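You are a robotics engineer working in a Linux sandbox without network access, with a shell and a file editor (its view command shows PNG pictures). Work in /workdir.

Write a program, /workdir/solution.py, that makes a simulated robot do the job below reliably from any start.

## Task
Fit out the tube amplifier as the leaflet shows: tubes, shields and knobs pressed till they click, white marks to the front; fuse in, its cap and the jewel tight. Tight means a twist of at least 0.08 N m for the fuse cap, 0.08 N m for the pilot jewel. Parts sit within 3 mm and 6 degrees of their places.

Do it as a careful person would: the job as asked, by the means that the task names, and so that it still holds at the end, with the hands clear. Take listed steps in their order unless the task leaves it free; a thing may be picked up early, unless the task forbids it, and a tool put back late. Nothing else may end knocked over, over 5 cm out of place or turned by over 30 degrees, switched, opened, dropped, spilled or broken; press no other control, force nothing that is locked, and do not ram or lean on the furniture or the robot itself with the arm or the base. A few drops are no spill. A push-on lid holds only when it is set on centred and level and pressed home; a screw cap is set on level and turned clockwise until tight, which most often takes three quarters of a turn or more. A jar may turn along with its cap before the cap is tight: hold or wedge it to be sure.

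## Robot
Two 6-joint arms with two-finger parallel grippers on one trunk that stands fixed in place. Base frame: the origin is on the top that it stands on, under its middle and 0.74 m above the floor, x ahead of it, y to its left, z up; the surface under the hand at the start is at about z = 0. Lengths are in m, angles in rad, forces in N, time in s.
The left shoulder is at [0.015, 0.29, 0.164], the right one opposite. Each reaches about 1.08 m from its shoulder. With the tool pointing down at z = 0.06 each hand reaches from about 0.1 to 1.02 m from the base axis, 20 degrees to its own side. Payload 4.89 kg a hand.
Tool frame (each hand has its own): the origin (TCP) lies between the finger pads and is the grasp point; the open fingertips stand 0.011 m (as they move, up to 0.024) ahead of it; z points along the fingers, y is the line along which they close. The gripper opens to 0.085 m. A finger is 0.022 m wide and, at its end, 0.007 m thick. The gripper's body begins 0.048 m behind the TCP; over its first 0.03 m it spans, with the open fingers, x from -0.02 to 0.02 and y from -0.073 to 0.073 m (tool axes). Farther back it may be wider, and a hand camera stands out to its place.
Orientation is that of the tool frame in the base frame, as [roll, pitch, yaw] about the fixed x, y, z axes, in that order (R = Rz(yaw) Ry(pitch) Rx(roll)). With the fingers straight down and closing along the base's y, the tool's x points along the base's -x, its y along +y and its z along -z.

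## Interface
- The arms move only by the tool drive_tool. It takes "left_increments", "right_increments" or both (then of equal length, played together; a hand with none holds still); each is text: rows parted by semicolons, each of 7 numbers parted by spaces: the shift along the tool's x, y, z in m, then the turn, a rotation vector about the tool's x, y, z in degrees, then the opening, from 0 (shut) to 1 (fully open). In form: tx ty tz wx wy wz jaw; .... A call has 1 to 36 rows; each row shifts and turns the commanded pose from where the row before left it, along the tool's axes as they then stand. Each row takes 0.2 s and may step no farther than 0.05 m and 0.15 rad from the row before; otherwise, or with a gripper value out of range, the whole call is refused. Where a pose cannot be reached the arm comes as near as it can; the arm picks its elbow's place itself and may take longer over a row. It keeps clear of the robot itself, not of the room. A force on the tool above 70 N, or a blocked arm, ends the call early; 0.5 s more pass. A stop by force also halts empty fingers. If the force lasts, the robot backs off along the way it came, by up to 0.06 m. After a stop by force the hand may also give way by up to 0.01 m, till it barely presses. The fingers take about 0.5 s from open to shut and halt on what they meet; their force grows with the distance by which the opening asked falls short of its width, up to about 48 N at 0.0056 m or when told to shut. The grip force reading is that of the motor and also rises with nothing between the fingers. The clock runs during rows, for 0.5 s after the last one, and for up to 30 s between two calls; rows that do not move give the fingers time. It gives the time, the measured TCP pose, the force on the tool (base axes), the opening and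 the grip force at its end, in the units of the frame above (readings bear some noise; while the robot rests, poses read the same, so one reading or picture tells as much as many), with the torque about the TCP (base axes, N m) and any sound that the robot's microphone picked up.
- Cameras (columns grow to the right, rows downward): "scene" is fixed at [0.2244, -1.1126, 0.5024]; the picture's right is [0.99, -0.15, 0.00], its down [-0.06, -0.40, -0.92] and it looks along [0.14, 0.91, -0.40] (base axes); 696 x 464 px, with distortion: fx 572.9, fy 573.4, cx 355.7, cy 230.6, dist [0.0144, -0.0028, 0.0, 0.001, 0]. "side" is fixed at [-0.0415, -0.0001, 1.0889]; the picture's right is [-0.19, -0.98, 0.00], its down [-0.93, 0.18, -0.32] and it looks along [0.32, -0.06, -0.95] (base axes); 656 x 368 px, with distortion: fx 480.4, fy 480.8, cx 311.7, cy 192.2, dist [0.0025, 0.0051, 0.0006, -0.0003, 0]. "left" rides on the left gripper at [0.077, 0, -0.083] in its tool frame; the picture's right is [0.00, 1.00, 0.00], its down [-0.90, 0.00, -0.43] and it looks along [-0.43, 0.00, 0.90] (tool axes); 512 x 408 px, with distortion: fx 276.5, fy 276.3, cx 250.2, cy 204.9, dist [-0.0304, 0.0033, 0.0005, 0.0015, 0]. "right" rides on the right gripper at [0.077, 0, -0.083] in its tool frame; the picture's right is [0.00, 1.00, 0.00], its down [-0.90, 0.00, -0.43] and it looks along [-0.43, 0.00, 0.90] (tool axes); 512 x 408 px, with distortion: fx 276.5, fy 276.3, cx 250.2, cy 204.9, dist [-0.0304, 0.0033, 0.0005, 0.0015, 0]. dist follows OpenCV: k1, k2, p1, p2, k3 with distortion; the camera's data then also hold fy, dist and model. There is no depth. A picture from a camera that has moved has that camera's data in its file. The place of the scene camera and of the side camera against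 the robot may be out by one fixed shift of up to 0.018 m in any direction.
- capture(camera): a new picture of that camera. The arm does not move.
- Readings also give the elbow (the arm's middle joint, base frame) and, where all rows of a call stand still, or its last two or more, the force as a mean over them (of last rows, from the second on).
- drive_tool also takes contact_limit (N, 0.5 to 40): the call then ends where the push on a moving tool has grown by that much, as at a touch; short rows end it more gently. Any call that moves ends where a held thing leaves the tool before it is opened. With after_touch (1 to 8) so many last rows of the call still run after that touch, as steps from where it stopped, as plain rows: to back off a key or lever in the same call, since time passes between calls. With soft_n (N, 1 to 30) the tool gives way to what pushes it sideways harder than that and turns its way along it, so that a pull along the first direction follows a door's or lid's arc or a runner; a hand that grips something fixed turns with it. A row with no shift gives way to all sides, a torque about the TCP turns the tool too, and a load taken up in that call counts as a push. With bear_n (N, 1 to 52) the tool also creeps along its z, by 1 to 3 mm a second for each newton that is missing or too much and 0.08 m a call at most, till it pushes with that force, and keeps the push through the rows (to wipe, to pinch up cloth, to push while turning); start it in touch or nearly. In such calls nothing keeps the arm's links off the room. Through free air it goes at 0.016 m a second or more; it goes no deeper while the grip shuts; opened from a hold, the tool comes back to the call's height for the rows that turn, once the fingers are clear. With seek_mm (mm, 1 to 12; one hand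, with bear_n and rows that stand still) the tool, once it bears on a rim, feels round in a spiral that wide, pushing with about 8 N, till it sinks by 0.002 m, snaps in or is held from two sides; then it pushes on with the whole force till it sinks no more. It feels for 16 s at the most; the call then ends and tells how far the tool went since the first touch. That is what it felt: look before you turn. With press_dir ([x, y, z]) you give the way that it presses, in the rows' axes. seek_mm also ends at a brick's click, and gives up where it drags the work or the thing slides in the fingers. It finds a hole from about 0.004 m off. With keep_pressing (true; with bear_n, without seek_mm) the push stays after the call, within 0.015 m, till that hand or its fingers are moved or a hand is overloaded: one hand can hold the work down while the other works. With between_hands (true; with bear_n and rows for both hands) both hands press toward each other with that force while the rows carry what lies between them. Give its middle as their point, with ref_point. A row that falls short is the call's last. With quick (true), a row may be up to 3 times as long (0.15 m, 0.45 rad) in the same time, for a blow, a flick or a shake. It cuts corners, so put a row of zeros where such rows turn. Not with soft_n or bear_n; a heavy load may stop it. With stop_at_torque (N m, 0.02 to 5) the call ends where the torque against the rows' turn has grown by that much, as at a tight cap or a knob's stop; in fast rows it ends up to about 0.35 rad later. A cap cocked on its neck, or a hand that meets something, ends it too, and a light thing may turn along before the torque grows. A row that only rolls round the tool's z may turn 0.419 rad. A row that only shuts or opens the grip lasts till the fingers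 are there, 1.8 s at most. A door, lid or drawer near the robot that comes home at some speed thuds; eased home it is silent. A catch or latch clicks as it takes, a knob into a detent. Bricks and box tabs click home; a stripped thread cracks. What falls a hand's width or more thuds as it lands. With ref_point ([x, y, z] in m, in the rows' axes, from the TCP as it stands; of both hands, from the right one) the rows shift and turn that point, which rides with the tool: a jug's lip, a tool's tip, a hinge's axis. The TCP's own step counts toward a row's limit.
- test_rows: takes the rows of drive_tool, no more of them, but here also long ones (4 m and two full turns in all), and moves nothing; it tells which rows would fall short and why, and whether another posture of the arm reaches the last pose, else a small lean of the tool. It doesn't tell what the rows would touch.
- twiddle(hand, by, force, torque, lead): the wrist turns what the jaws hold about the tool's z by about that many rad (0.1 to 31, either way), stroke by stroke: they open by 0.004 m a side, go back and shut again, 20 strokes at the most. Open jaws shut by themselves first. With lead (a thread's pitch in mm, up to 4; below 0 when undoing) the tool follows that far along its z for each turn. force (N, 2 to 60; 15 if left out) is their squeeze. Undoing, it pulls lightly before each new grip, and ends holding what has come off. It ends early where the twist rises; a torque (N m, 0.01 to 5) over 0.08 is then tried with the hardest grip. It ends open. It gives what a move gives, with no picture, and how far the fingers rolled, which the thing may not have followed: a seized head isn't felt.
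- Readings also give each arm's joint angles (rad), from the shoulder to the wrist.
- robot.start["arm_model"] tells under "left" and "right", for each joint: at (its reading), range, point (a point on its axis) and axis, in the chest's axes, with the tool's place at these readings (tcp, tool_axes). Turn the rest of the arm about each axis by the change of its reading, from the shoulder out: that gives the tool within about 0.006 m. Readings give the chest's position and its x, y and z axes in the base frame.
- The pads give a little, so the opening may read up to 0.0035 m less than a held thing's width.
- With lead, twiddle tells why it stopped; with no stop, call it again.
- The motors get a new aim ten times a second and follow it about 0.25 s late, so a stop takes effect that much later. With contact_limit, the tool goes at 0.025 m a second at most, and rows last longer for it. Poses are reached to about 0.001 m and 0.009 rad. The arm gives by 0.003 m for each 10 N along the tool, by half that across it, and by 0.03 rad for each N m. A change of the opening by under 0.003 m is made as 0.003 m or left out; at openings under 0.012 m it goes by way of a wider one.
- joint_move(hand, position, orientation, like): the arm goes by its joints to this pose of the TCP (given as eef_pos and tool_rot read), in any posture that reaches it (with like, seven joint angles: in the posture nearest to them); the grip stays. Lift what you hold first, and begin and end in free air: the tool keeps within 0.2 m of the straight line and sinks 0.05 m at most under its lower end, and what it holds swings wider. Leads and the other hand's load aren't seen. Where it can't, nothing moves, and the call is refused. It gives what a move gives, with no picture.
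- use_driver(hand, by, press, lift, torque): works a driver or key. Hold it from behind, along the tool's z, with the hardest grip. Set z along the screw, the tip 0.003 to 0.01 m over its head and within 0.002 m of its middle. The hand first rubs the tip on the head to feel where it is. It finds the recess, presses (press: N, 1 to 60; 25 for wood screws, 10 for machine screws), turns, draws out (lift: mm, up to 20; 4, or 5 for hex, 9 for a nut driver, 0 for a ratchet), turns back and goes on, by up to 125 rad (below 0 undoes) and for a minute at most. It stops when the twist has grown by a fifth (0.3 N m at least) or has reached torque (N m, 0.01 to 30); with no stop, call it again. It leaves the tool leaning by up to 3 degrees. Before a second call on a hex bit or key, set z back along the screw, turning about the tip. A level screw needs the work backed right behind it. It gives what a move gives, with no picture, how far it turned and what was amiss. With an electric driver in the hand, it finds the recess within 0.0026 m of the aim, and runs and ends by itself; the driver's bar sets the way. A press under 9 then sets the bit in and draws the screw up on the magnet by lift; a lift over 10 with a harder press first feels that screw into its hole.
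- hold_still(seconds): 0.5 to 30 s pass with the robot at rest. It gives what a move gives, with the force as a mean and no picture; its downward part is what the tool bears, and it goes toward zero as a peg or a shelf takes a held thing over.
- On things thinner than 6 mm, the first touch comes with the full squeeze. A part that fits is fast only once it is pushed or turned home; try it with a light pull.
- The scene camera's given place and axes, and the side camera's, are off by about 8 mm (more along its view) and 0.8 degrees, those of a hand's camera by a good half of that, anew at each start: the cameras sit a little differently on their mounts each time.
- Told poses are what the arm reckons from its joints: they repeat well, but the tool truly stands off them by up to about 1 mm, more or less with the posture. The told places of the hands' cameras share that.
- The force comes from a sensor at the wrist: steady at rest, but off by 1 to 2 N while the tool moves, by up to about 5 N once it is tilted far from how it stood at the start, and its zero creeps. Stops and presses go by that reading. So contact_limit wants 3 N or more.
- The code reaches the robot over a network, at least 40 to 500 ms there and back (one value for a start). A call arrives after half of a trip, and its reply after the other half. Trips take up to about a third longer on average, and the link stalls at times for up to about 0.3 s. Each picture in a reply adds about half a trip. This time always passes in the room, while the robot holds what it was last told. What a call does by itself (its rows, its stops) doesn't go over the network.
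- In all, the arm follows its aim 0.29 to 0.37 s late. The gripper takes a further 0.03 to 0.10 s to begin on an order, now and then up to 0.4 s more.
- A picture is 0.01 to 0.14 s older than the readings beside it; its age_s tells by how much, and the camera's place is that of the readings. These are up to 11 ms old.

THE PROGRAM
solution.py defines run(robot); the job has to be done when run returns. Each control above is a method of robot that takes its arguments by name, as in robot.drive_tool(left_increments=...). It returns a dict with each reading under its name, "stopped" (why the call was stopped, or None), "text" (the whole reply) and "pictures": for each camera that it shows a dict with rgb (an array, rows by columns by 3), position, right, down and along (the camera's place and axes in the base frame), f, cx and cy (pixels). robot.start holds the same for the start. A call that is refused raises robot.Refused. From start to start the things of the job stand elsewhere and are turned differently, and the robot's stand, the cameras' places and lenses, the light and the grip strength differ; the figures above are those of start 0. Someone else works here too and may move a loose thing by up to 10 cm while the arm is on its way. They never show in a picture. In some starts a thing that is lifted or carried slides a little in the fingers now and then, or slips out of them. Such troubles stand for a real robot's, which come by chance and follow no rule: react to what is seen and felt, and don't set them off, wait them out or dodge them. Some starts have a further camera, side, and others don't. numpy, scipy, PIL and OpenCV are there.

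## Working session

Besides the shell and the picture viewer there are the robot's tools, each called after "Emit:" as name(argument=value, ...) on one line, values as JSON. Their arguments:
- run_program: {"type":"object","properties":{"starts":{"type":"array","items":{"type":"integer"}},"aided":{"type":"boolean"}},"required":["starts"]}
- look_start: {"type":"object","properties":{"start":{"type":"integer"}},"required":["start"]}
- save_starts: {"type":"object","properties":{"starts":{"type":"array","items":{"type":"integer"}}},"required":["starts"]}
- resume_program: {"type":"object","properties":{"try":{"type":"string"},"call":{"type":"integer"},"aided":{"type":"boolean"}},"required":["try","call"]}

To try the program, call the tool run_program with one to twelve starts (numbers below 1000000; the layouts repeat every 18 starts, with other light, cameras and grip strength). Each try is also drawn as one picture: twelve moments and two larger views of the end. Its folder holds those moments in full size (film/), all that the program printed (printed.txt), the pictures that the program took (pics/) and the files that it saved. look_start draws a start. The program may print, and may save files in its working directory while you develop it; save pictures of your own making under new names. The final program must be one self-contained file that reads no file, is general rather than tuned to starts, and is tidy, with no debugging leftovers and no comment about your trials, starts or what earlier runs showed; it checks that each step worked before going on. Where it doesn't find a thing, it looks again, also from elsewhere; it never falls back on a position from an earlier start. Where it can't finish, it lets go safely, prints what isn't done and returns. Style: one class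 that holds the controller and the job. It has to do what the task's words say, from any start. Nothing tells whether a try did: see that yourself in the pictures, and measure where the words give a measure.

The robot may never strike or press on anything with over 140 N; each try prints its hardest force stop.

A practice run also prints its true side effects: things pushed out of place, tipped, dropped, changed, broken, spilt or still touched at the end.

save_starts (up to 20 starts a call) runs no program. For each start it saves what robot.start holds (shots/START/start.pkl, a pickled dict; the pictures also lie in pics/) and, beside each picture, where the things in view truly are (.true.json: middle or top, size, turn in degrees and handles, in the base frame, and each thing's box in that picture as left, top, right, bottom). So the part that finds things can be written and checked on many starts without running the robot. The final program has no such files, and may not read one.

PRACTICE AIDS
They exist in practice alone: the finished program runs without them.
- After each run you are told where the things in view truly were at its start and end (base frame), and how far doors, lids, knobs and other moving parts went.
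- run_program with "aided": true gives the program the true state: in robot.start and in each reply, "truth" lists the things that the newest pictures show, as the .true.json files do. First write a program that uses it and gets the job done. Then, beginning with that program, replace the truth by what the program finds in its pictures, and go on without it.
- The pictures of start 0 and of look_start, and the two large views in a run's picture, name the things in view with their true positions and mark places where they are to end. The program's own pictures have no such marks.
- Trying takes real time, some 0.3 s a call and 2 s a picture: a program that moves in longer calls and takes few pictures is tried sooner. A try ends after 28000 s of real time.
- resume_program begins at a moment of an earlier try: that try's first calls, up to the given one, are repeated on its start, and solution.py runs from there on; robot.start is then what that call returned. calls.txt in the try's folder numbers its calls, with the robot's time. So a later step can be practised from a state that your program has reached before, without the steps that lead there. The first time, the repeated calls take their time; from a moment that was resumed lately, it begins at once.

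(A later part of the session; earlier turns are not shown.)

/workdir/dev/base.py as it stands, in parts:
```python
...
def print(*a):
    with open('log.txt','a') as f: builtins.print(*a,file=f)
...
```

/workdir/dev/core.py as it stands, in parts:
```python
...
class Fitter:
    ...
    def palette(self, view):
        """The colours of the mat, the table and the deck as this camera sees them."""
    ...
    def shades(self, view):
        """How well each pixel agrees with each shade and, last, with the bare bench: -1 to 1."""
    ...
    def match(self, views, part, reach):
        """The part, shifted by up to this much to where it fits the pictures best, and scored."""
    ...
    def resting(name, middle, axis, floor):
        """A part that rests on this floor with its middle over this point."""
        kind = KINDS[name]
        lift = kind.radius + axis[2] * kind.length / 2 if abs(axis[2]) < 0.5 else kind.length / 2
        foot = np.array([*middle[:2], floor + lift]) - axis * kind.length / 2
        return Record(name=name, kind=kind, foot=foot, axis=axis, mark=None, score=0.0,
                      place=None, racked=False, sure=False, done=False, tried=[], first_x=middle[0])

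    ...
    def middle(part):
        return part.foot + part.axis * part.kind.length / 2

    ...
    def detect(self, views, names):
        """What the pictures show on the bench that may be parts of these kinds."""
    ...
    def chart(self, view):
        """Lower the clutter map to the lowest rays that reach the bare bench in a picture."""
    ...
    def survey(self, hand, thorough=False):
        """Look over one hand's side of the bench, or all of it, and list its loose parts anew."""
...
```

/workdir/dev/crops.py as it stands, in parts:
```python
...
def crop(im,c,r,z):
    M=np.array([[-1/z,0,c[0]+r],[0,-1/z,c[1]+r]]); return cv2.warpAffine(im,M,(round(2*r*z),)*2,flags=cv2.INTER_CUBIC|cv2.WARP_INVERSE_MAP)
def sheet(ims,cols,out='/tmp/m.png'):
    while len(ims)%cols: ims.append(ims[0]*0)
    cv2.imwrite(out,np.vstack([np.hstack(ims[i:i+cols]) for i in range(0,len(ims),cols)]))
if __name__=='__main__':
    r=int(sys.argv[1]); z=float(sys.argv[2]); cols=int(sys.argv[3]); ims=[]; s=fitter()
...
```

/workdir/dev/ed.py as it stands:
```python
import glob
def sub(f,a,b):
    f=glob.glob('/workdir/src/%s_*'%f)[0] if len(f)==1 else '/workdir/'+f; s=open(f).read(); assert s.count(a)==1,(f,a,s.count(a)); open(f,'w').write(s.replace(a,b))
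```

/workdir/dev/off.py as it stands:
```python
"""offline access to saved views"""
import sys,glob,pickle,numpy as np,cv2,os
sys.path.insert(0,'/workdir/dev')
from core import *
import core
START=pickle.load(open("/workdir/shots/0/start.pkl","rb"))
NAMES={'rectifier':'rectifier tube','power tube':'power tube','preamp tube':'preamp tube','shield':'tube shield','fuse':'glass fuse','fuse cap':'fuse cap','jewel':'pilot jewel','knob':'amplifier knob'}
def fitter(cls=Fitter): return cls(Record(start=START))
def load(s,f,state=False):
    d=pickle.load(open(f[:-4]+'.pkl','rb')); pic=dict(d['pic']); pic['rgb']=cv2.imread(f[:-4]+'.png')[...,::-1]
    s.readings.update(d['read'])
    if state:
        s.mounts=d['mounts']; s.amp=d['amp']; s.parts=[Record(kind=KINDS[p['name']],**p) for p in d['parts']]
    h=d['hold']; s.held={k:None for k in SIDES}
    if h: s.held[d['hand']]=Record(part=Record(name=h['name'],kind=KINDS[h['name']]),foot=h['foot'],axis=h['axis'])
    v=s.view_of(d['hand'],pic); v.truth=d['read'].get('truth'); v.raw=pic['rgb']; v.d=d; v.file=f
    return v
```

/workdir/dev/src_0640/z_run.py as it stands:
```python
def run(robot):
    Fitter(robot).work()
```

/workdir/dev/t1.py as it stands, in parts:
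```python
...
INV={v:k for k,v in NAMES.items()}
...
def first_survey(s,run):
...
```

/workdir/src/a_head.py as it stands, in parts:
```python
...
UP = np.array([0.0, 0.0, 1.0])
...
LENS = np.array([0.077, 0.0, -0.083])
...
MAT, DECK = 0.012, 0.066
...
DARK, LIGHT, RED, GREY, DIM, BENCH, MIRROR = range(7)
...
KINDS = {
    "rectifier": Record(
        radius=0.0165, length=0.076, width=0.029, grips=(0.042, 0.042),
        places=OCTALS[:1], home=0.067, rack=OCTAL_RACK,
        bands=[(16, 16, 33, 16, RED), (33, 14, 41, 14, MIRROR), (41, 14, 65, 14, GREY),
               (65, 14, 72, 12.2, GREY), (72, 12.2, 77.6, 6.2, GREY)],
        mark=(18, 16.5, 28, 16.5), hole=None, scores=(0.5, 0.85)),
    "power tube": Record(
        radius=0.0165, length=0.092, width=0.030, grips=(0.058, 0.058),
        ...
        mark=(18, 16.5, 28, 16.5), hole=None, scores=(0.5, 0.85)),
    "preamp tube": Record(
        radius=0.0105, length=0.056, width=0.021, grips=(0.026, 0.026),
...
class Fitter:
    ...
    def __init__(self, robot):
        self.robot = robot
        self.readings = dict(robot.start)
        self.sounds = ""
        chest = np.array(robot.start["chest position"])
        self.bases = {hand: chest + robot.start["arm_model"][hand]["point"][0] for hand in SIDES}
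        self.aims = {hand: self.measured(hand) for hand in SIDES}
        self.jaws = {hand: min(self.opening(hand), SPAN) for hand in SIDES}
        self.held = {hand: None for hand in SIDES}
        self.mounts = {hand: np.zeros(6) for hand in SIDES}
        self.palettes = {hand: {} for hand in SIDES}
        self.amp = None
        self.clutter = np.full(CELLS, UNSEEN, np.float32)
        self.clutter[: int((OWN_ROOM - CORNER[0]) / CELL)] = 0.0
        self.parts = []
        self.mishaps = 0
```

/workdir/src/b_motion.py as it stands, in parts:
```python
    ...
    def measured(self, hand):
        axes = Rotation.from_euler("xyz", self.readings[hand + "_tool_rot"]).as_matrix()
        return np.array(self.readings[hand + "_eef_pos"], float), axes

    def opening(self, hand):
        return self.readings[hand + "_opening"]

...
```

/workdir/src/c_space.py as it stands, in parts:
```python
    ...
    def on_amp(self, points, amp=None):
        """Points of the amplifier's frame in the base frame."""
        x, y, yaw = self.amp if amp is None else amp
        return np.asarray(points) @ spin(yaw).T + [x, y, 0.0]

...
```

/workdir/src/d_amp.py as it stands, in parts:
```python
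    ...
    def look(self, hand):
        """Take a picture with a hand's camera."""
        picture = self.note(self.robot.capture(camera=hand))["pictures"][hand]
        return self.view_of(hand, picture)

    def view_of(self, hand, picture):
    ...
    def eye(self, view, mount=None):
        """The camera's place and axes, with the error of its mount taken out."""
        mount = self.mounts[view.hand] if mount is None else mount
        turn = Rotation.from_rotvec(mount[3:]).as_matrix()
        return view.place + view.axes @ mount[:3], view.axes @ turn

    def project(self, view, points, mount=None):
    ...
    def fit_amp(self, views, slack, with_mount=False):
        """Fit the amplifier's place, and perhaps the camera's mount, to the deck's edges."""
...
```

View /tmp/m.png

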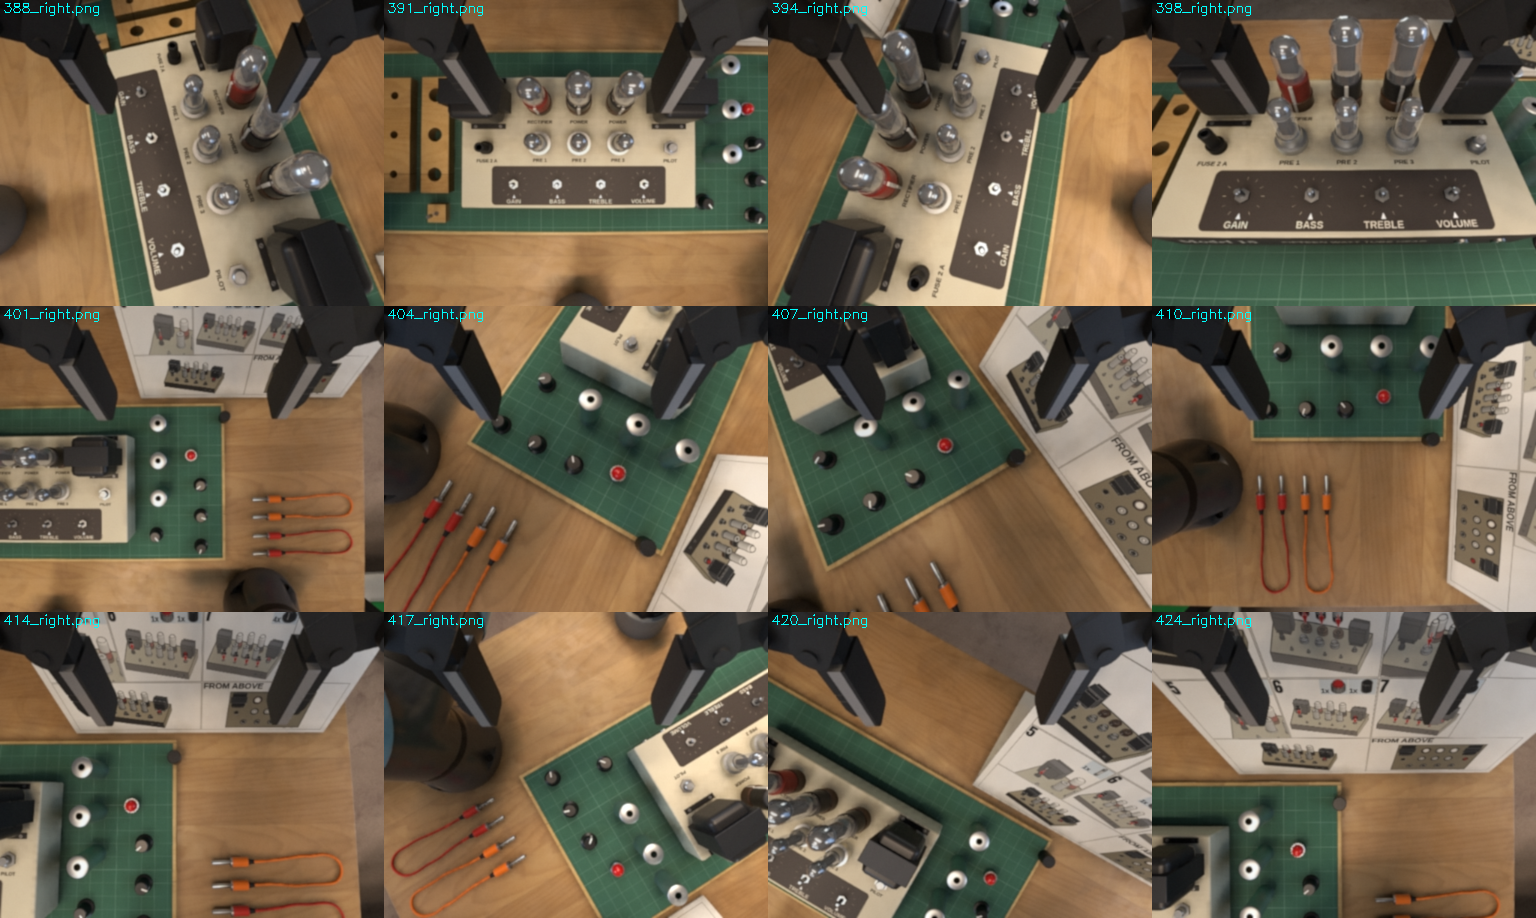

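```bash
cd /workdir/dev; cat > pj.py <<'EOF'
"""offline access to a run's pics/"""
from crops import *
import json
def pics(run,hand):
    return sorted(glob.glob('/workdir/runs/%s/pics/*_%s.png'%(run.replace('/','_start'),hand)),key=lambda f:int(os.path.basename(f).split('_')[0]))
def loadp(s,f,jaw=.085):
    hand=f.split('_')[-1][:-4]; pic=json.load(open(f[:-4]+'.json')); pic['rgb']=cv2.imread(f)[...,::-1]
    C=np.array([pic['right'],pic['down'],pic['along']]).T; c=START['pictures'][hand]; C0=np.array([c['right'],c['down'],c['along']]).T
    R0=Rotation.from_euler('xyz',START[hand+'_tool_rot']).as_matrix(); R=Rotation.from_matrix(C@C0.T@R0)
    s.readings[hand+'_tool_rot']=R.as_euler('xyz'); s.readings[hand+'_eef_pos']=np.array(pic['position'])-R.as_matrix()@LENS; s.readings[hand+'_opening']=jaw
    v=s.view_of(hand,pic); v.raw=pic['rgb']; v.file=f; return v
EOF
cat > p.py <<'EOF'
from pj import *
s=fitter(); F=pics('038/203','right'); s.amp=np.array([.310,0,0.])
vs=[loadp(s,f) for f in F[1:5]]; print(s.fit_amp(vs,20,True),s.amp,s.mounts['right'])
vs=[loadp(s,f) for f in F[5:12]]
for v in vs: s.chart(v); print(s.palettes['right'])
for p in sorted(s.detect(vs,['jewel','knob','shield','fuse cap']),key=lambda p:-p.score)[:40]: print(p.name,p.foot.round(3),p.axis.round(1),round(p.score,2))
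j=s.resting('jewel',np.array([.369,-.282]),UP,MAT); ims=[]
for v in vs:
    print(round(s.match([v],j,.003).score,2),end=' '); c=s.project(v,j.foot+.015*UP)
    ims+=[crop(v.raw[...,::-1],c,16,5)]+[crop(np.uint8(np.dstack([v.shades[k]]*3)*127+128),c,16,5) for k in (RED,BENCH,MIRROR)]
sheet(ims,8)
EOF
rm -f /tmp/m.png; python p.py
```

```text
True [ 0.31058427 -0.00085798  0.22573769] [-0.00156483  0.00106079  0.00221154 -0.00302639 -0.00132087  0.00538726]
{'mat': array([59.84285, 85.44685, 66.20247], dtype=float32), 'table': array([141.5906 , 104.14918,  69.23176], dtype=float32), 'deck': array([173.88269, 156.37796, 129.5459 ], dtype=float32)}
{'mat': array([54.67179, 79.09642, 63.15477], dtype=float32), 'table': array([142.23026, 104.33139,  68.80384], dtype=float32), 'deck': array([173.88269, 156.37796, 129.5459 ], dtype=float32)}
{'mat': array([49.36557, 72.09558, 56.99215], dtype=float32), 'table': array([122.06073 ,  90.23764 ,  59.171654], dtype=float32), 'deck': array([173.88269, 156.37796, 129.5459 ], dtype=float32)}
{'mat': array([46.25364, 68.78239, 55.8305 ], dtype=float32), 'table': array([123.33086,  90.81577,  60.07162], dtype=float32), 'deck': array([173.88269, 156.37796, 129.5459 ], dtype=float32)}
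{'mat': array([56.646095, 81.34477 , 63.795708], dtype=float32), 'table': array([140.46527 , 104.182335,  69.538155], dtype=float32), 'deck': array([173.88269, 156.37796, 129.5459 ], dtype=float32)}
{'mat': array([67.293945, 95.397964, 75.88693 ], dtype=float32), 'table': array([172.01366, 126.20503,  81.02351], dtype=float32), 'deck': array([235.79391, 212.7536 , 175.5642 ], dtype=float32)}
{'mat': array([50.963257, 73.32495 , 57.57762 ], dtype=float32), 'table': array([146.72226 , 108.564766,  70.495186], dtype=float32), 'deck': array([149.77177, 134.5011 , 108.83137], dtype=float32)}
shield [ 0.425 -0.226  0.012] [0. 0. 1.] 0.89
shield [ 0.425 -0.225  0.012] [0. 0. 1.] 0.89
shield [ 0.425 -0.226  0.012] [0. 0. 1.] 0.89
shield [ 0.425 -0.225  0.012] [0. 0. 1.] 0.88
shield [ 0.293 -0.225  0.012] [0. 0. 1.] 0.87
shield [ 0.292 -0.225  0.012] [0. 0. 1.] 0.87
shield [ 0.359 -0.226  0.012] [0. 0. 1.] 0.87
shield [ 0.293 -0.225  0.012] [0. 0. 1.] 0.86
shield [ 0.292 -0.226  0.012] [0. 0. 1.] 0.86
shield [ 0.359 -0.226  0.012] [0. 0. 1.] 0.86
shield [ 0.359 -0.225  0.012] [0. 0. 1.] 0.86
shield [ 0.358 -0.226  0.012] [0. 0. 1.] 0.86
knob [ 0.309 -0.3    0.012] [0. 0. 1.] 0.75
knob [ 0.31  -0.3    0.012] [0. 0. 1.] 0.75
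knob [ 0.248 -0.302  0.012] [0. 0. 1.] 0.75
knob [ 0.187 -0.301  0.012] [0. 0. 1.] 0.72
knob [ 0.211 -0.212  0.012] [0. 0. 1.] 0.71
knob [ 0.212 -0.212  0.012] [0. 0. 1.] 0.71
shield [ 0.502 -0.597  0.015] [-0.  1.  0.] 0.64
fuse cap [ 0.19  -0.301  0.012] [0. 0. 1.] 0.63
fuse cap [ 0.2   -0.308  0.023] [-0.8  0.5  0. ] 0.6
fuse cap [ 0.444 -0.348  0.012] [0. 0. 1.] 0.58
shield [ 0.501 -0.589  0.015] [0. 1. 0.] 0.57
jewel [ 0.206 -0.453  0.   ] [0. 0. 1.] 0.56
shield [ 0.501 -0.589  0.015] [0. 1. 0.] 0.56
jewel [ 0.17  -0.454  0.   ] [0. 0. 1.] 0.55
fuse cap [ 0.447 -0.348  0.   ] [0. 0. 1.] 0.53
fuse cap [ 0.213 -0.215  0.012] [0. 0. 1.] 0.49
fuse cap [ 0.311 -0.302  0.012] [0. 0. 1.] 0.46
shield [ 0.5   -0.31   0.015] [0. 1. 0.] 0.45
shield [ 0.5   -0.312  0.015] [0. 1. 0.] 0.45
shield [ 0.5   -0.311  0.015] [0. 1. 0.] 0.45
shield [ 0.5   -0.311  0.015] [0. 1. 0.] 0.45
shield [ 0.5   -0.311  0.015] [0. 1. 0.] 0.45
shield [ 0.5   -0.313  0.015] [0. 1. 0.] 0.45
shield [ 0.5   -0.311  0.015] [0. 1. 0.] 0.45
shield [ 0.5   -0.312  0.015] [0. 1. 0.] 0.45
shield [ 0.5   -0.302  0.015] [0. 1. 0.] 0.45
shield [ 0.5   -0.313  0.015] [0. 1. 0.] 0.45
fuse cap [ 0.443 -0.363  0.023] [0.2 1.  0. ] 0.45
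0.29 0.66 0.74 0.74 0.51 0.8 0.73 
```

View /tmp/m.png

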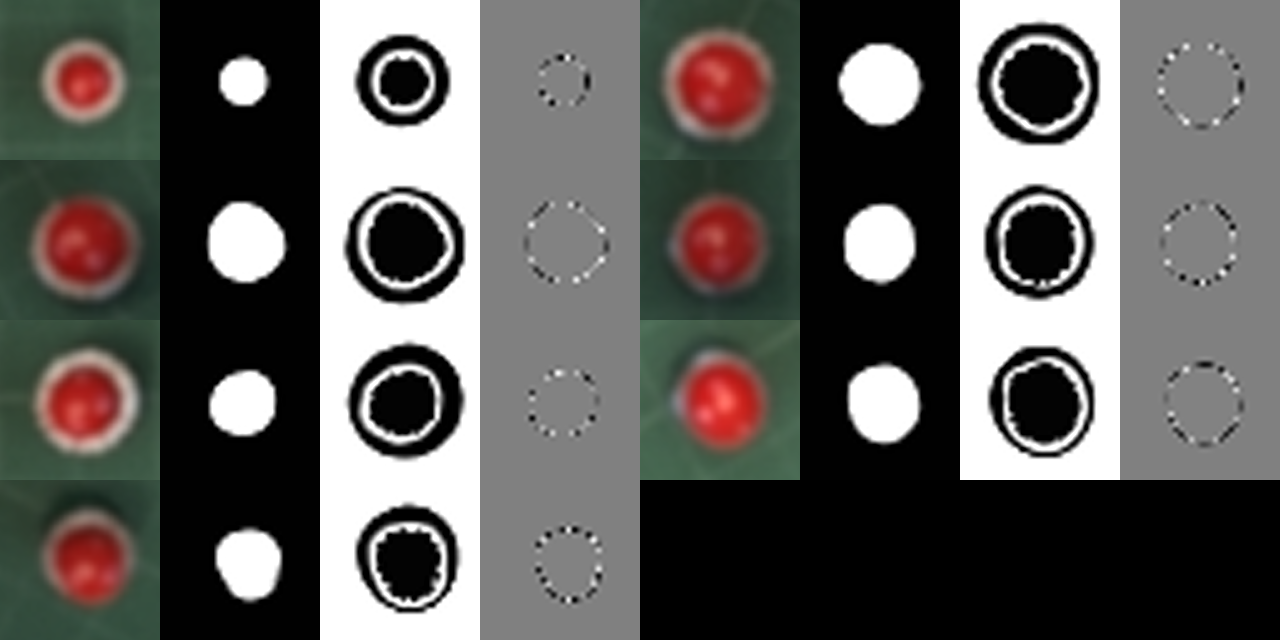

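```bash
cd /workdir/dev; ls ../shots | wc -l; ls ../runs | sed 's/_.*//' | sort | uniq -c | tail -16 | tr '\n' ' '; nproc; cat > p.py <<'EOF'
import glob,cv2,numpy as np,os
out=[]
for d in sorted(glob.glob('../runs/0[2-3]*')):
    fs=sorted(glob.glob(d+'/v*survey.png'))
    import pickle
    fs=[f for f in fs if pickle.load(open(f[:-4]+'.pkl','rb'))['hand']=='right'][:1] if fs else []
    if not fs and os.path.exists(d+'/pics'):
        F=sorted(glob.glob(d+'/pics/*_right.png'),key=lambda f:int(os.path.basename(f).split('_')[0])); fs=F[5:6]
    if not fs: continue
    g=cv2.imread(fs[0]).astype(np.float32).mean(2)
    def gm(s): b=cv2.GaussianBlur(g,(0,0),s); return np.hypot(cv2.Sobel(b,-1,1,0),cv2.Sobel(b,-1,0,1))
    a,b=gm(.6),gm(2.0); m=(b>np.percentile(b,97))&(a>=cv2.dilate(a,np.ones((3,3)))*.9)
    n=np.median(np.abs(g-cv2.medianBlur(g.astype(np.uint8),3)))
    out.append((np.median(a[m]/b[m]),d[8:].replace('_start','/'),n,g.mean()))
out.sort(); print(len(out)); print(' '.join('%s:%.2f'%(o[1],o[0]) for o in out))
EOF
python p.py
```

```text
20
      2 023       2 024       2 025       1 026       2 027       8 028       1 029       1 030       4 031      12 032       1 033       1 034      12 035       6 036       8 037      12 038 2
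80
021/15:1.76 038/203:1.76 028/62:1.79 028/65:1.81 028/69:1.81 038/211:1.84 037/141:1.85 037/137:1.86 032/75:1.87 035/103:1.87 035/91:1.88 022/42:1.88 027/21:1.89 037/131:1.92 032/88:1.92 031/4:1.92 032/73:1.92 038/210:1.93 022/46:1.93 032/79:1.94 028/67:1.95 038/208:1.95 022/36:1.95 036/112:1.95 032/84:1.96 022/49:1.98 028/60:1.98 037/130:1.98 036/130:1.99 038/201:1.99 035/105:2.00 028/66:2.05 032/78:2.06 035/99:2.06 038/206:2.10 025/5:2.10 025/7:2.10 031/5:2.11 022/51:2.11 028/64:2.11 027/7:2.11 024/0:2.12 031/7:2.12 021/0:2.13 022/37:2.13 024/7:2.14 037/140:2.14 038/205:2.14 035/102:2.15 035/107:2.16 038/204:2.16 035/101:2.17 035/98:2.17 032/86:2.19 022/39:2.19 036/113:2.20 032/74:2.21 035/104:2.21 037/113:2.21 037/134:2.24 022/44:2.24 035/92:2.25 038/202:2.25 038/207:2.25 032/76:2.25 032/72:2.26 028/63:2.27 022/48:2.27 032/77:2.28 038/200:2.28 035/96:2.28 035/100:2.28 031/3:2.32 022/45:2.34 036/124:2.34 037/124:2.34 032/85:2.35 036/125:2.39 036/115:2.41 038/209:2.44
```

```bash
cd /workdir/dev; ls ../shots/0 ../shots/0/pics; python - <<'EOF'
import json,glob
for f in glob.glob('/workdir/shots/5/pics/*.true.json')[:1]: print(open(f).read()[:700])
EOF
cat > mkset.py <<'EOF'
"""collect first right-hand surveys into sets/*.pkl"""
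from pj import *
from t1 import first_survey,INV,R
os.makedirs('sets',exist_ok=True)
def layout(n):
    T={}
    for f in glob.glob('/workdir/shots/%d/pics/*.true.json'%(n%18)):
        j=json.load(open(f)); j=j if isinstance(j,list) else j.get('things',j)
        for t in j:
            if 'centre' in t: T[tuple(t['centre'])]=t
    return list(T.values())
for run in sorted(glob.glob('../runs/0[2-9]*')):
    key=run[8:].replace('_start','_'); out='sets/%s.pkl'%key
    if os.path.exists(out): continue
    s=fitter()
    try:
        if glob.glob(run+'/v*survey.png'):
            vs=first_survey(s,run); s.parts=[p for p in s.parts if getattr(p,'place',None)]
            if not vs: continue
            T={}
            for v in vs:
                for t in v.truth or []:
                    if INV.get(t['name']) in R: T={k:x for k,x in T.items() if np.hypot(k[0]-t['centre'][0],k[1]-t['centre'][1])>.018}; T[tuple(t['centre'][:2])]=t
            T=list(T.values())
        elif os.path.exists(run+'/pics'):
            n=int(key.split('_')[1]); L=layout(n); T=[t for t in L if INV.get(t['name']) in R]; ch=[t for t in L if 'chassis' in t['name']][0]
            F=pics(run[8:].replace('_start','/'),'right'); s.amp=np.array([*ch['centre'][:2],0.])
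            for name in ('rectifier','power tube','preamp tube'):
                for pl in KINDS[name].places:
                    p=s.resting(name,s.on_amp([*pl,0]),UP,KINDS[name].home); p.place=pl; s.parts.append(p)
            vs=[loadp(s,f) for f in F[1:5]]; assert s.fit_amp(vs,20,True)
            for v in vs: s.palette(v)
            vs=[]
            for f in F[5:13]:
                v=loadp(s,f)
                if s.eye(v)[0][2]<.27: break
                vs.append(v)
        else: continue
    except Exception as e: print(key,'skip',repr(e)); continue
    if not T: continue
    for v in vs: v.d=None; v.truth=None; v.raw=np.ascontiguousarray(v.raw); v.rgb=v.grey=None; v.open=np.uint8(v.open); v.clear=np.uint8(v.clear)
    pickle.dump(dict(vs=vs,amp=s.amp,mounts=s.mounts,parts=[{k:x for k,x in vars(p).items() if k!='kind'} for p in s.parts],T=T),open(out,'wb')); print(key,len(vs),len(T),end='; ')
EOF
python mkset.py
```

```text
../shots/0:
pics
start.pkl

../shots/0/pics:
000_left.json
000_left.png
000_left.true.json
000_right.json
000_right.png
000_right.true.json
000_scene.json
000_scene.png
000_scene.true.json
000_side.json
000_side.png
000_side.true.json
{"time_s": 0.0, "things": [{"name": "rectifier tube", "centre": [0.26, 0.305, 0.052], "size": [0.033, 0.033, 0.076], "yaw": -40.0, "tilt": 0, "foot_top_z": [0.015, 0.09], "box": [174, 191, 191, 207]}, {"name": "power tube", "centre": [0.39, 0.305, 0.06], "size": [0.033, 0.033, 0.092], "yaw": -150.0, "tilt": 0, "foot_top_z": [0.015, 0.106], "box": [184, 145, 202, 164]}, {"name": "power tube", "centre": [0.325, 0.305, 0.06], "size": [0.033, 0.033, 0.092], "yaw": -65.0, "tilt": 0, "foot_top_z": [0.015, 0.106], "box": [178, 167, 196, 185]}, {"name": "preamp tube", "centre": [0.39, 0.235, 0.04], "size": [0.021, 0.021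, 0.056], "yaw": -90.0, "tilt": 0, "foot_top_z": [0.012, 0.068], "box": [213, 155
021_0 3 9; 021_15 2 9; 022_36 3 9; 022_37 3 9; 022_39 3 9; 022_42 3 9; 022_44 3 9; 022_45 3 9; 022_46 3 9; 022_48 3 9; 022_49 3 9; 022_51 3 9; 024_0 3 9; 024_7 6 9; 025_5 6 9; 025_7 6 9; 027_21 3 9; 027_7 3 9; 028_60 3 9; 028_62 3 9; 028_63 3 9; 028_64 3 9; 028_65 3 9; 028_66 3 9; 028_67 3 9; 028_69 3 9; 031_3 3 9; 031_4 3 9; 031_5 3 9; 031_7 3 9; 032_72 3 9; 032_73 3 9; 032_74 3 9; 032_75 3 9; 032_76 3 9; 032_77 3 9; 032_78 3 9; 032_79 3 9; 032_84 3 9; 032_85 3 9; 032_86 3 9; 032_88 3 9; 035_100 3 9; 035_101 3 9; 035_102 3 9; 035_103 3 9; 035_104 3 9; 035_105 3 9; 035_107 3 9; 035_91 3 9; 035_92 3 9; 035_96 3 9; 035_98 3 9; 035_99 3 9; 036_112 3 9; 036_113 3 9; 036_115 3 9; 036_124 3 9; 036_125 3 9; 036_130 3 9; 037_113 3 9; 037_124 3 9; 037_130 3 9; 037_131 3 9; 037_134 3 9; 037_137 3 9; 037_140 3 9; 037_141 3 9; 038_200 skip IndexError('list index out of range')
038_201 skip IndexError('list index out of range')
038_202 skip IndexError('list index out of range')
038_203 skip IndexError('list index out of range')
038_204 skip IndexError('list index out of range')
038_205 skip IndexError('list index out of range')
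038_206 skip IndexError('list index out of range')
038_207 skip IndexError('list index out of range')
038_208 skip IndexError('list index out of range')
038_209 skip IndexError('list index out of range')
038_210 skip IndexError('list index out of range')
038_211 skip IndexError('list index out of range')
```

```bash
cd /workdir/dev; python - <<'EOF'
from ed import sub
sub('dev/mkset.py',"ch=[t for t in L if 'chassis' in t['name']][0]","ch=dict(centre=np.array([t for t in L if 'rectifier' in t['name']][0]['centre'])-[-.05,.305,0])")
sub('dev/mkset.py',"for f in F[5:13]:","for f in F[5:12 if n==203 else 8]:")
EOF
python mkset.py; cat > t3.py <<'EOF'
"""t3.py [pattern]: score margins of the first survey over all sets"""
from crops import *
import time
from multiprocessing import Pool
INV={v:k for k,v in NAMES.items()}
R=['fuse cap','jewel','knob','shield']
def loadset(f,blur=0):
    d=pickle.load(open(f,'rb')); s=fitter(); s.amp,s.mounts=d['amp'],d['mounts']; s.parts=[Record(kind=KINDS[p['name']],**p) for p in d['parts']]
    for v in d['vs']:
        v.rgb=cv2.GaussianBlur(np.float32(v.raw),(0,0),np.hypot(.6,blur)); v.grey=v.rgb.mean(2); v.open=np.float32(v.open); v.clear=np.float32(v.clear); v.shades=None
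    return s,d['vs'],d['T']
def one(f):
    s,vs,T=loadset(f); c=time.process_time(); F=s.detect(vs,R); c=time.process_time()-c
    return f[5:-4],[(p.name,s.middle(p),p.axis,p.score) for p in F],T,c,s.on_amp([0,0,0])
def report(res,verbose=True):
    true={n:[] for n in R}; false={n:[] for n in R}; errs=[]; s=fitter()
    for key,F,T,c,amp in res:
        dist=lambda p,t: np.linalg.norm(p[1][:2]-t['centre'][:2])
        for t in T:
            n=INV[t['name']]; b=max([p for p in F if p[0]==n and dist(p,t)<.009],key=lambda p:p[3],default=None)
            true[n].append((0 if b is None else b[3],key+('L' if 45<t['tilt']<135 else 'I' if t['tilt']>135 else '')))
            if b is not None:
                errs.append(dist(b,t))
                w=max([p for p in F if p[0]!=n and dist(p,t)<.02],key=lambda p:p[3],default=None)
                if w and w[3]>b[3]-.03: print('  confused',key,n,round(b[3],2),w[0],round(w[3],2))
        for n in R:
            b=max([p for p in F if p[0]==n and all(dist(p,t)>.025 for t in T)],key=lambda p:p[3],default=None)
            if b: false[n].append((b[3],key+str(((b[1]-amp)[:2]*100).round().astype(int))))
    for n in R:
        a=sorted(true[n]); print('%s true med %.2f:'%(n,a[len(a)//2][0]),' '.join('%.2f %s'%x for x in a[:6])); print('     false:',' '.join('%.2f %s'%x for x in sorted(false[n])[::-1][:5]))
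    print('err mm med %.1f p99 %.1f; cpu %.1f'%(1000*np.median(errs),1000*np.percentile(errs,99),np.mean([r[3] for r in res])))
if __name__=='__main__':
    fs=[f for a in sys.argv[1:] or ['*'] for f in sorted(glob.glob('sets/%s.pkl'%a))]
    res=Pool(2).map(one,fs); pickle.dump(res,open('/tmp/t3.pkl','wb')); report(res)
EOF
time python t3.py
```

```text
038_200 3 9; 038_201 3 9; 038_202 3 9; 038_203 7 9; 038_204 3 9; 038_205 3 9; 038_206 3 9; 038_207 3 9; 038_208 3 9; 038_209 3 9; 038_210 3 9; 038_211 3 9;   confused 035_103 knob 0.72 fuse cap 0.69
fuse cap true med 0.72: 0.53 038_210 0.55 028_66 0.55 032_84 0.57 036_112 0.57 037_137 0.58 035_102
     false: 0.55 032_79[-22 -37] 0.48 038_206[-26 -32] 0.47 037_134[-25 -32] 0.47 032_88[-23 -46] 0.46 038_202[-26 -32]
jewel true med 0.75: 0.00 028_60I 0.31 038_203 0.62 037_131 0.62 031_4 0.64 036_130 0.65 037_130
     false: 0.60 028_65[-10 -45] 0.59 028_60[-11 -45] 0.58 032_79[-11 -45] 0.58 028_67[-10 -45] 0.58 038_208[-10 -45]
knob true med 0.77: 0.66 038_206 0.68 037_131 0.68 028_65 0.68 038_206 0.68 032_88 0.68 028_65
     false: 0.45 032_79[-23 -38] 0.44 038_206[-26 -32] 0.40 031_4[-25 -32] 0.40 022_39[-23 -38] 0.39 037_131[-23 -38]
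shield true med 0.90: 0.00 038_200L 0.00 038_204L 0.00 038_207L 0.00 038_210L 0.00 038_211L 0.76 035_96L
     false: 0.65 031_5[ 19 -57] 0.65 037_130[ 19 -57] 0.64 038_203[ 19 -57] 0.59 021_0[ 19 -21] 0.58 038_206[-25 -32]
err mm med 1.1 p99 3.4; cpu 8.3
real	6m3.492s
user	11m1.896s
sys	0m2.664s
```

```bash
cd /workdir/dev; cat > p.py <<'EOF'
from t3 import *
res=pickle.load(open('/tmp/t3.pkl','rb'))
for key,F,T,c,amp in res:
    if key in('038_200','038_204','028_60'):
        for t in T:
            if t['tilt']>45: print(key,t['name'],t['centre'],t['tilt'],[(p[0],p[1].round(3),round(p[3],2)) for p in F if np.linalg.norm(p[1][:2]-t['centre'][:2])<.03][:3])
ims=[]
for key,name,at in [('038_210','fuse cap',None),('028_66','fuse cap',None),('032_84','fuse cap',None),('036_112','fuse cap',None),('037_137','fuse cap',None),('028_60','jewel',None),('037_131','jewel',None),('028_65','',(-.105,-.455))]:
    s,vs,T=loadset('sets/%s.pkl'%key); P=np.array([t for t in T if INV[t['name']]==name][0]['centre']) if name else s.on_amp([*at,.006])
    for v in vs[:3]:
        c=s.project(v,P); s.shades(v)
        ims+=[crop(v.raw[...,::-1],c,20,3),crop(np.uint8(np.dstack([v.shades[k] for k in (DARK,BENCH,RED)]).clip(-1,1)*127+128),c,20,3)]
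sheet(ims,12)
EOF
rm -f /tmp/m.png; python p.py
```

```text
028_60 tube shield [0.312, -0.172, 0.027] 90 [('shield', array([ 0.311, -0.171,  0.027]), np.float64(0.8)), ('shield', array([ 0.311, -0.171,  0.027]), np.float64(0.75)), ('shield', array([ 0.311, -0.17 ,  0.027]), np.float64(0.75))]
028_60 pilot jewel [0.408, -0.334, 0.011] 165 []
038_200 tube shield [0.424, -0.292, 0.027] 90 [('shield', array([ 0.433, -0.288,  0.027]), np.float64(0.82)), ('shield', array([ 0.433, -0.288,  0.027]), np.float64(0.81)), ('shield', array([ 0.433, -0.288,  0.027]), np.float64(0.72))]
038_204 tube shield [0.312, -0.182, 0.027] 90 [('shield', array([ 0.312, -0.193,  0.027]), np.float64(0.83)), ('shield', array([ 0.311, -0.192,  0.027]), np.float64(0.79)), ('shield', array([ 0.311, -0.192,  0.027]), np.float64(0.77))]
038_204 pilot jewel [0.408, -0.334, 0.011] 165 [('jewel', array([ 0.407, -0.332,  0.011]), np.float64(0.66))]
```

View /tmp/m.png

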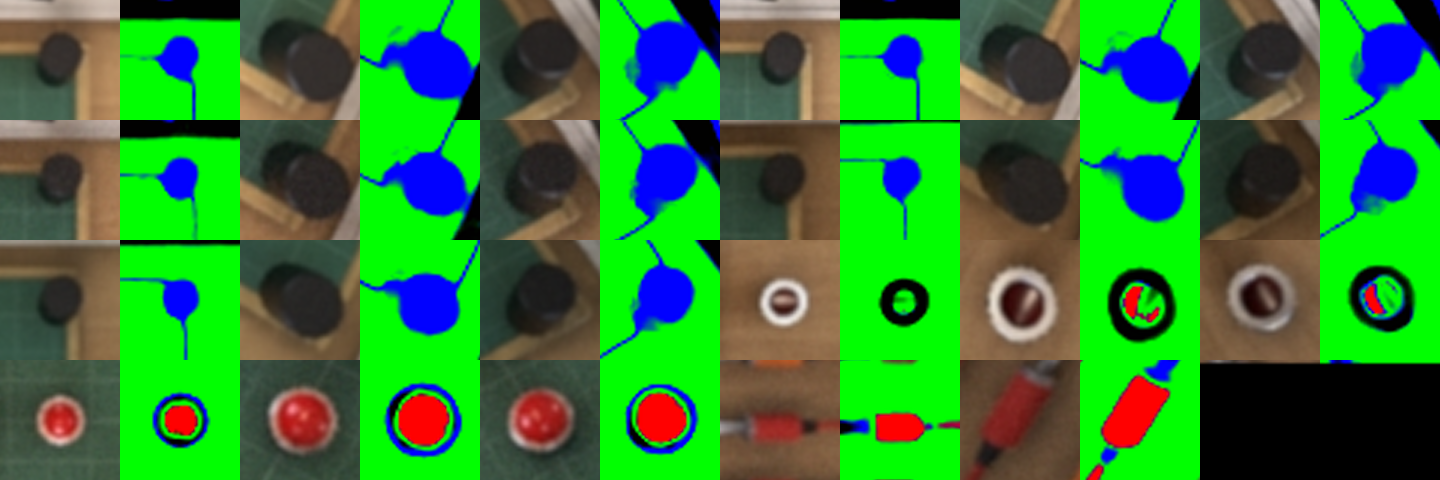

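```bash
cd /workdir/dev; cat > p.py <<'EOF'
import glob,re,collections,numpy as np
D=collections.defaultdict(list)
for f in glob.glob('../runs/03[2-7]*/log.txt'):
    for l in open(f):
        m=re.search(r'(seen|examined) (shield|knob|jewel|fuse cap) foot.*ax\[(.*?)\].* sc (\S+)',l)
        if m and 'NOT' not in l:
            z=float(m[3].split()[2]); D[m[2],m[1],'^' if z>.5 else 'v' if z<-.5 else '-'].append((float(m[4]),f[8:-8].replace('_start','/')))
for k in sorted(D):
    a=sorted(D[k]); print(k,len(a),'med %.2f'%a[len(a)//2][0],' '.join('%.2f:%s'%x for x in a[:4]))
EOF
python p.py; grep -h "NOT SEEN" ../runs/03[5-7]*/log.txt | cut -c1-150 | head -40
```

```text
('fuse cap', 'examined', '-') 29 med 0.76 0.53:036/130 0.54:036/130 0.54:037/130 0.54:037/130
('fuse cap', 'examined', '^') 59 med 0.73 0.62:032/76 0.62:036/115 0.62:036/115 0.63:037/131
('fuse cap', 'examined', 'v') 2 med 0.76 0.74:036/125 0.76:036/125
('fuse cap', 'seen', '-') 13 med 0.83 0.66:037/134 0.79:037/113 0.80:032/75 0.81:036/124
('fuse cap', 'seen', '^') 46 med 0.71 0.59:036/113 0.62:032/76 0.62:035/102 0.63:032/75
('fuse cap', 'seen', 'v') 1 med 0.91 0.91:036/125
('jewel', 'examined', '-') 14 med 0.74 0.64:032/78 0.69:036/115 0.69:037/134 0.70:035/105
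('jewel', 'examined', '^') 44 med 0.78 0.70:037/140 0.72:037/131 0.73:032/75 0.74:032/78
('jewel', 'examined', 'v') 3 med 0.79 0.76:035/99 0.79:035/96 0.80:032/78
('jewel', 'seen', '-') 14 med 0.76 0.58:036/115 0.59:035/99 0.63:035/96 0.68:036/115
('jewel', 'seen', '^') 44 med 0.82 0.70:032/85 0.77:032/75 0.77:037/124 0.77:037/131
('jewel', 'seen', 'v') 3 med 0.67 0.65:032/78 0.67:035/96 0.85:035/99
('knob', 'examined', '-') 6 med 0.64 0.54:037/131 0.60:037/131 0.61:037/131 0.64:037/131
('knob', 'examined', '^') 219 med 0.78 0.00:032/72 0.00:032/75 0.00:032/75 0.00:032/76
('knob', 'examined', 'v') 8 med 0.79 0.58:037/131 0.77:037/113 0.78:037/113 0.79:037/113
('knob', 'seen', '-') 2 med 0.79 0.60:037/137 0.79:037/131
('knob', 'seen', '^') 158 med 0.86 0.73:035/98 0.73:035/98 0.76:032/85 0.76:037/141
('knob', 'seen', 'v') 1 med 0.93 0.93:037/131
('shield', 'examined', '-') 35 med 0.80 0.61:032/84 0.62:032/84 0.62:032/84 0.63:032/84
('shield', 'examined', '^') 75 med 0.91 0.00:032/86 0.84:032/73 0.85:035/105 0.86:035/91
('shield', 'seen', '-') 22 med 0.87 0.64:035/102 0.69:035/102 0.70:032/73 0.72:035/91
('shield', 'seen', '^') 73 med 0.93 0.79:035/96 0.81:032/78 0.82:035/92 0.86:035/96
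1282.2 #648    NOT SEEN v113 0.36 knob foot[ 417.2 -267.3   31. ] ax[-0. -0. -1.] mark None sc 0.58 | truth d[ 0.2  0.7 -0.5] mark -27 T180
```

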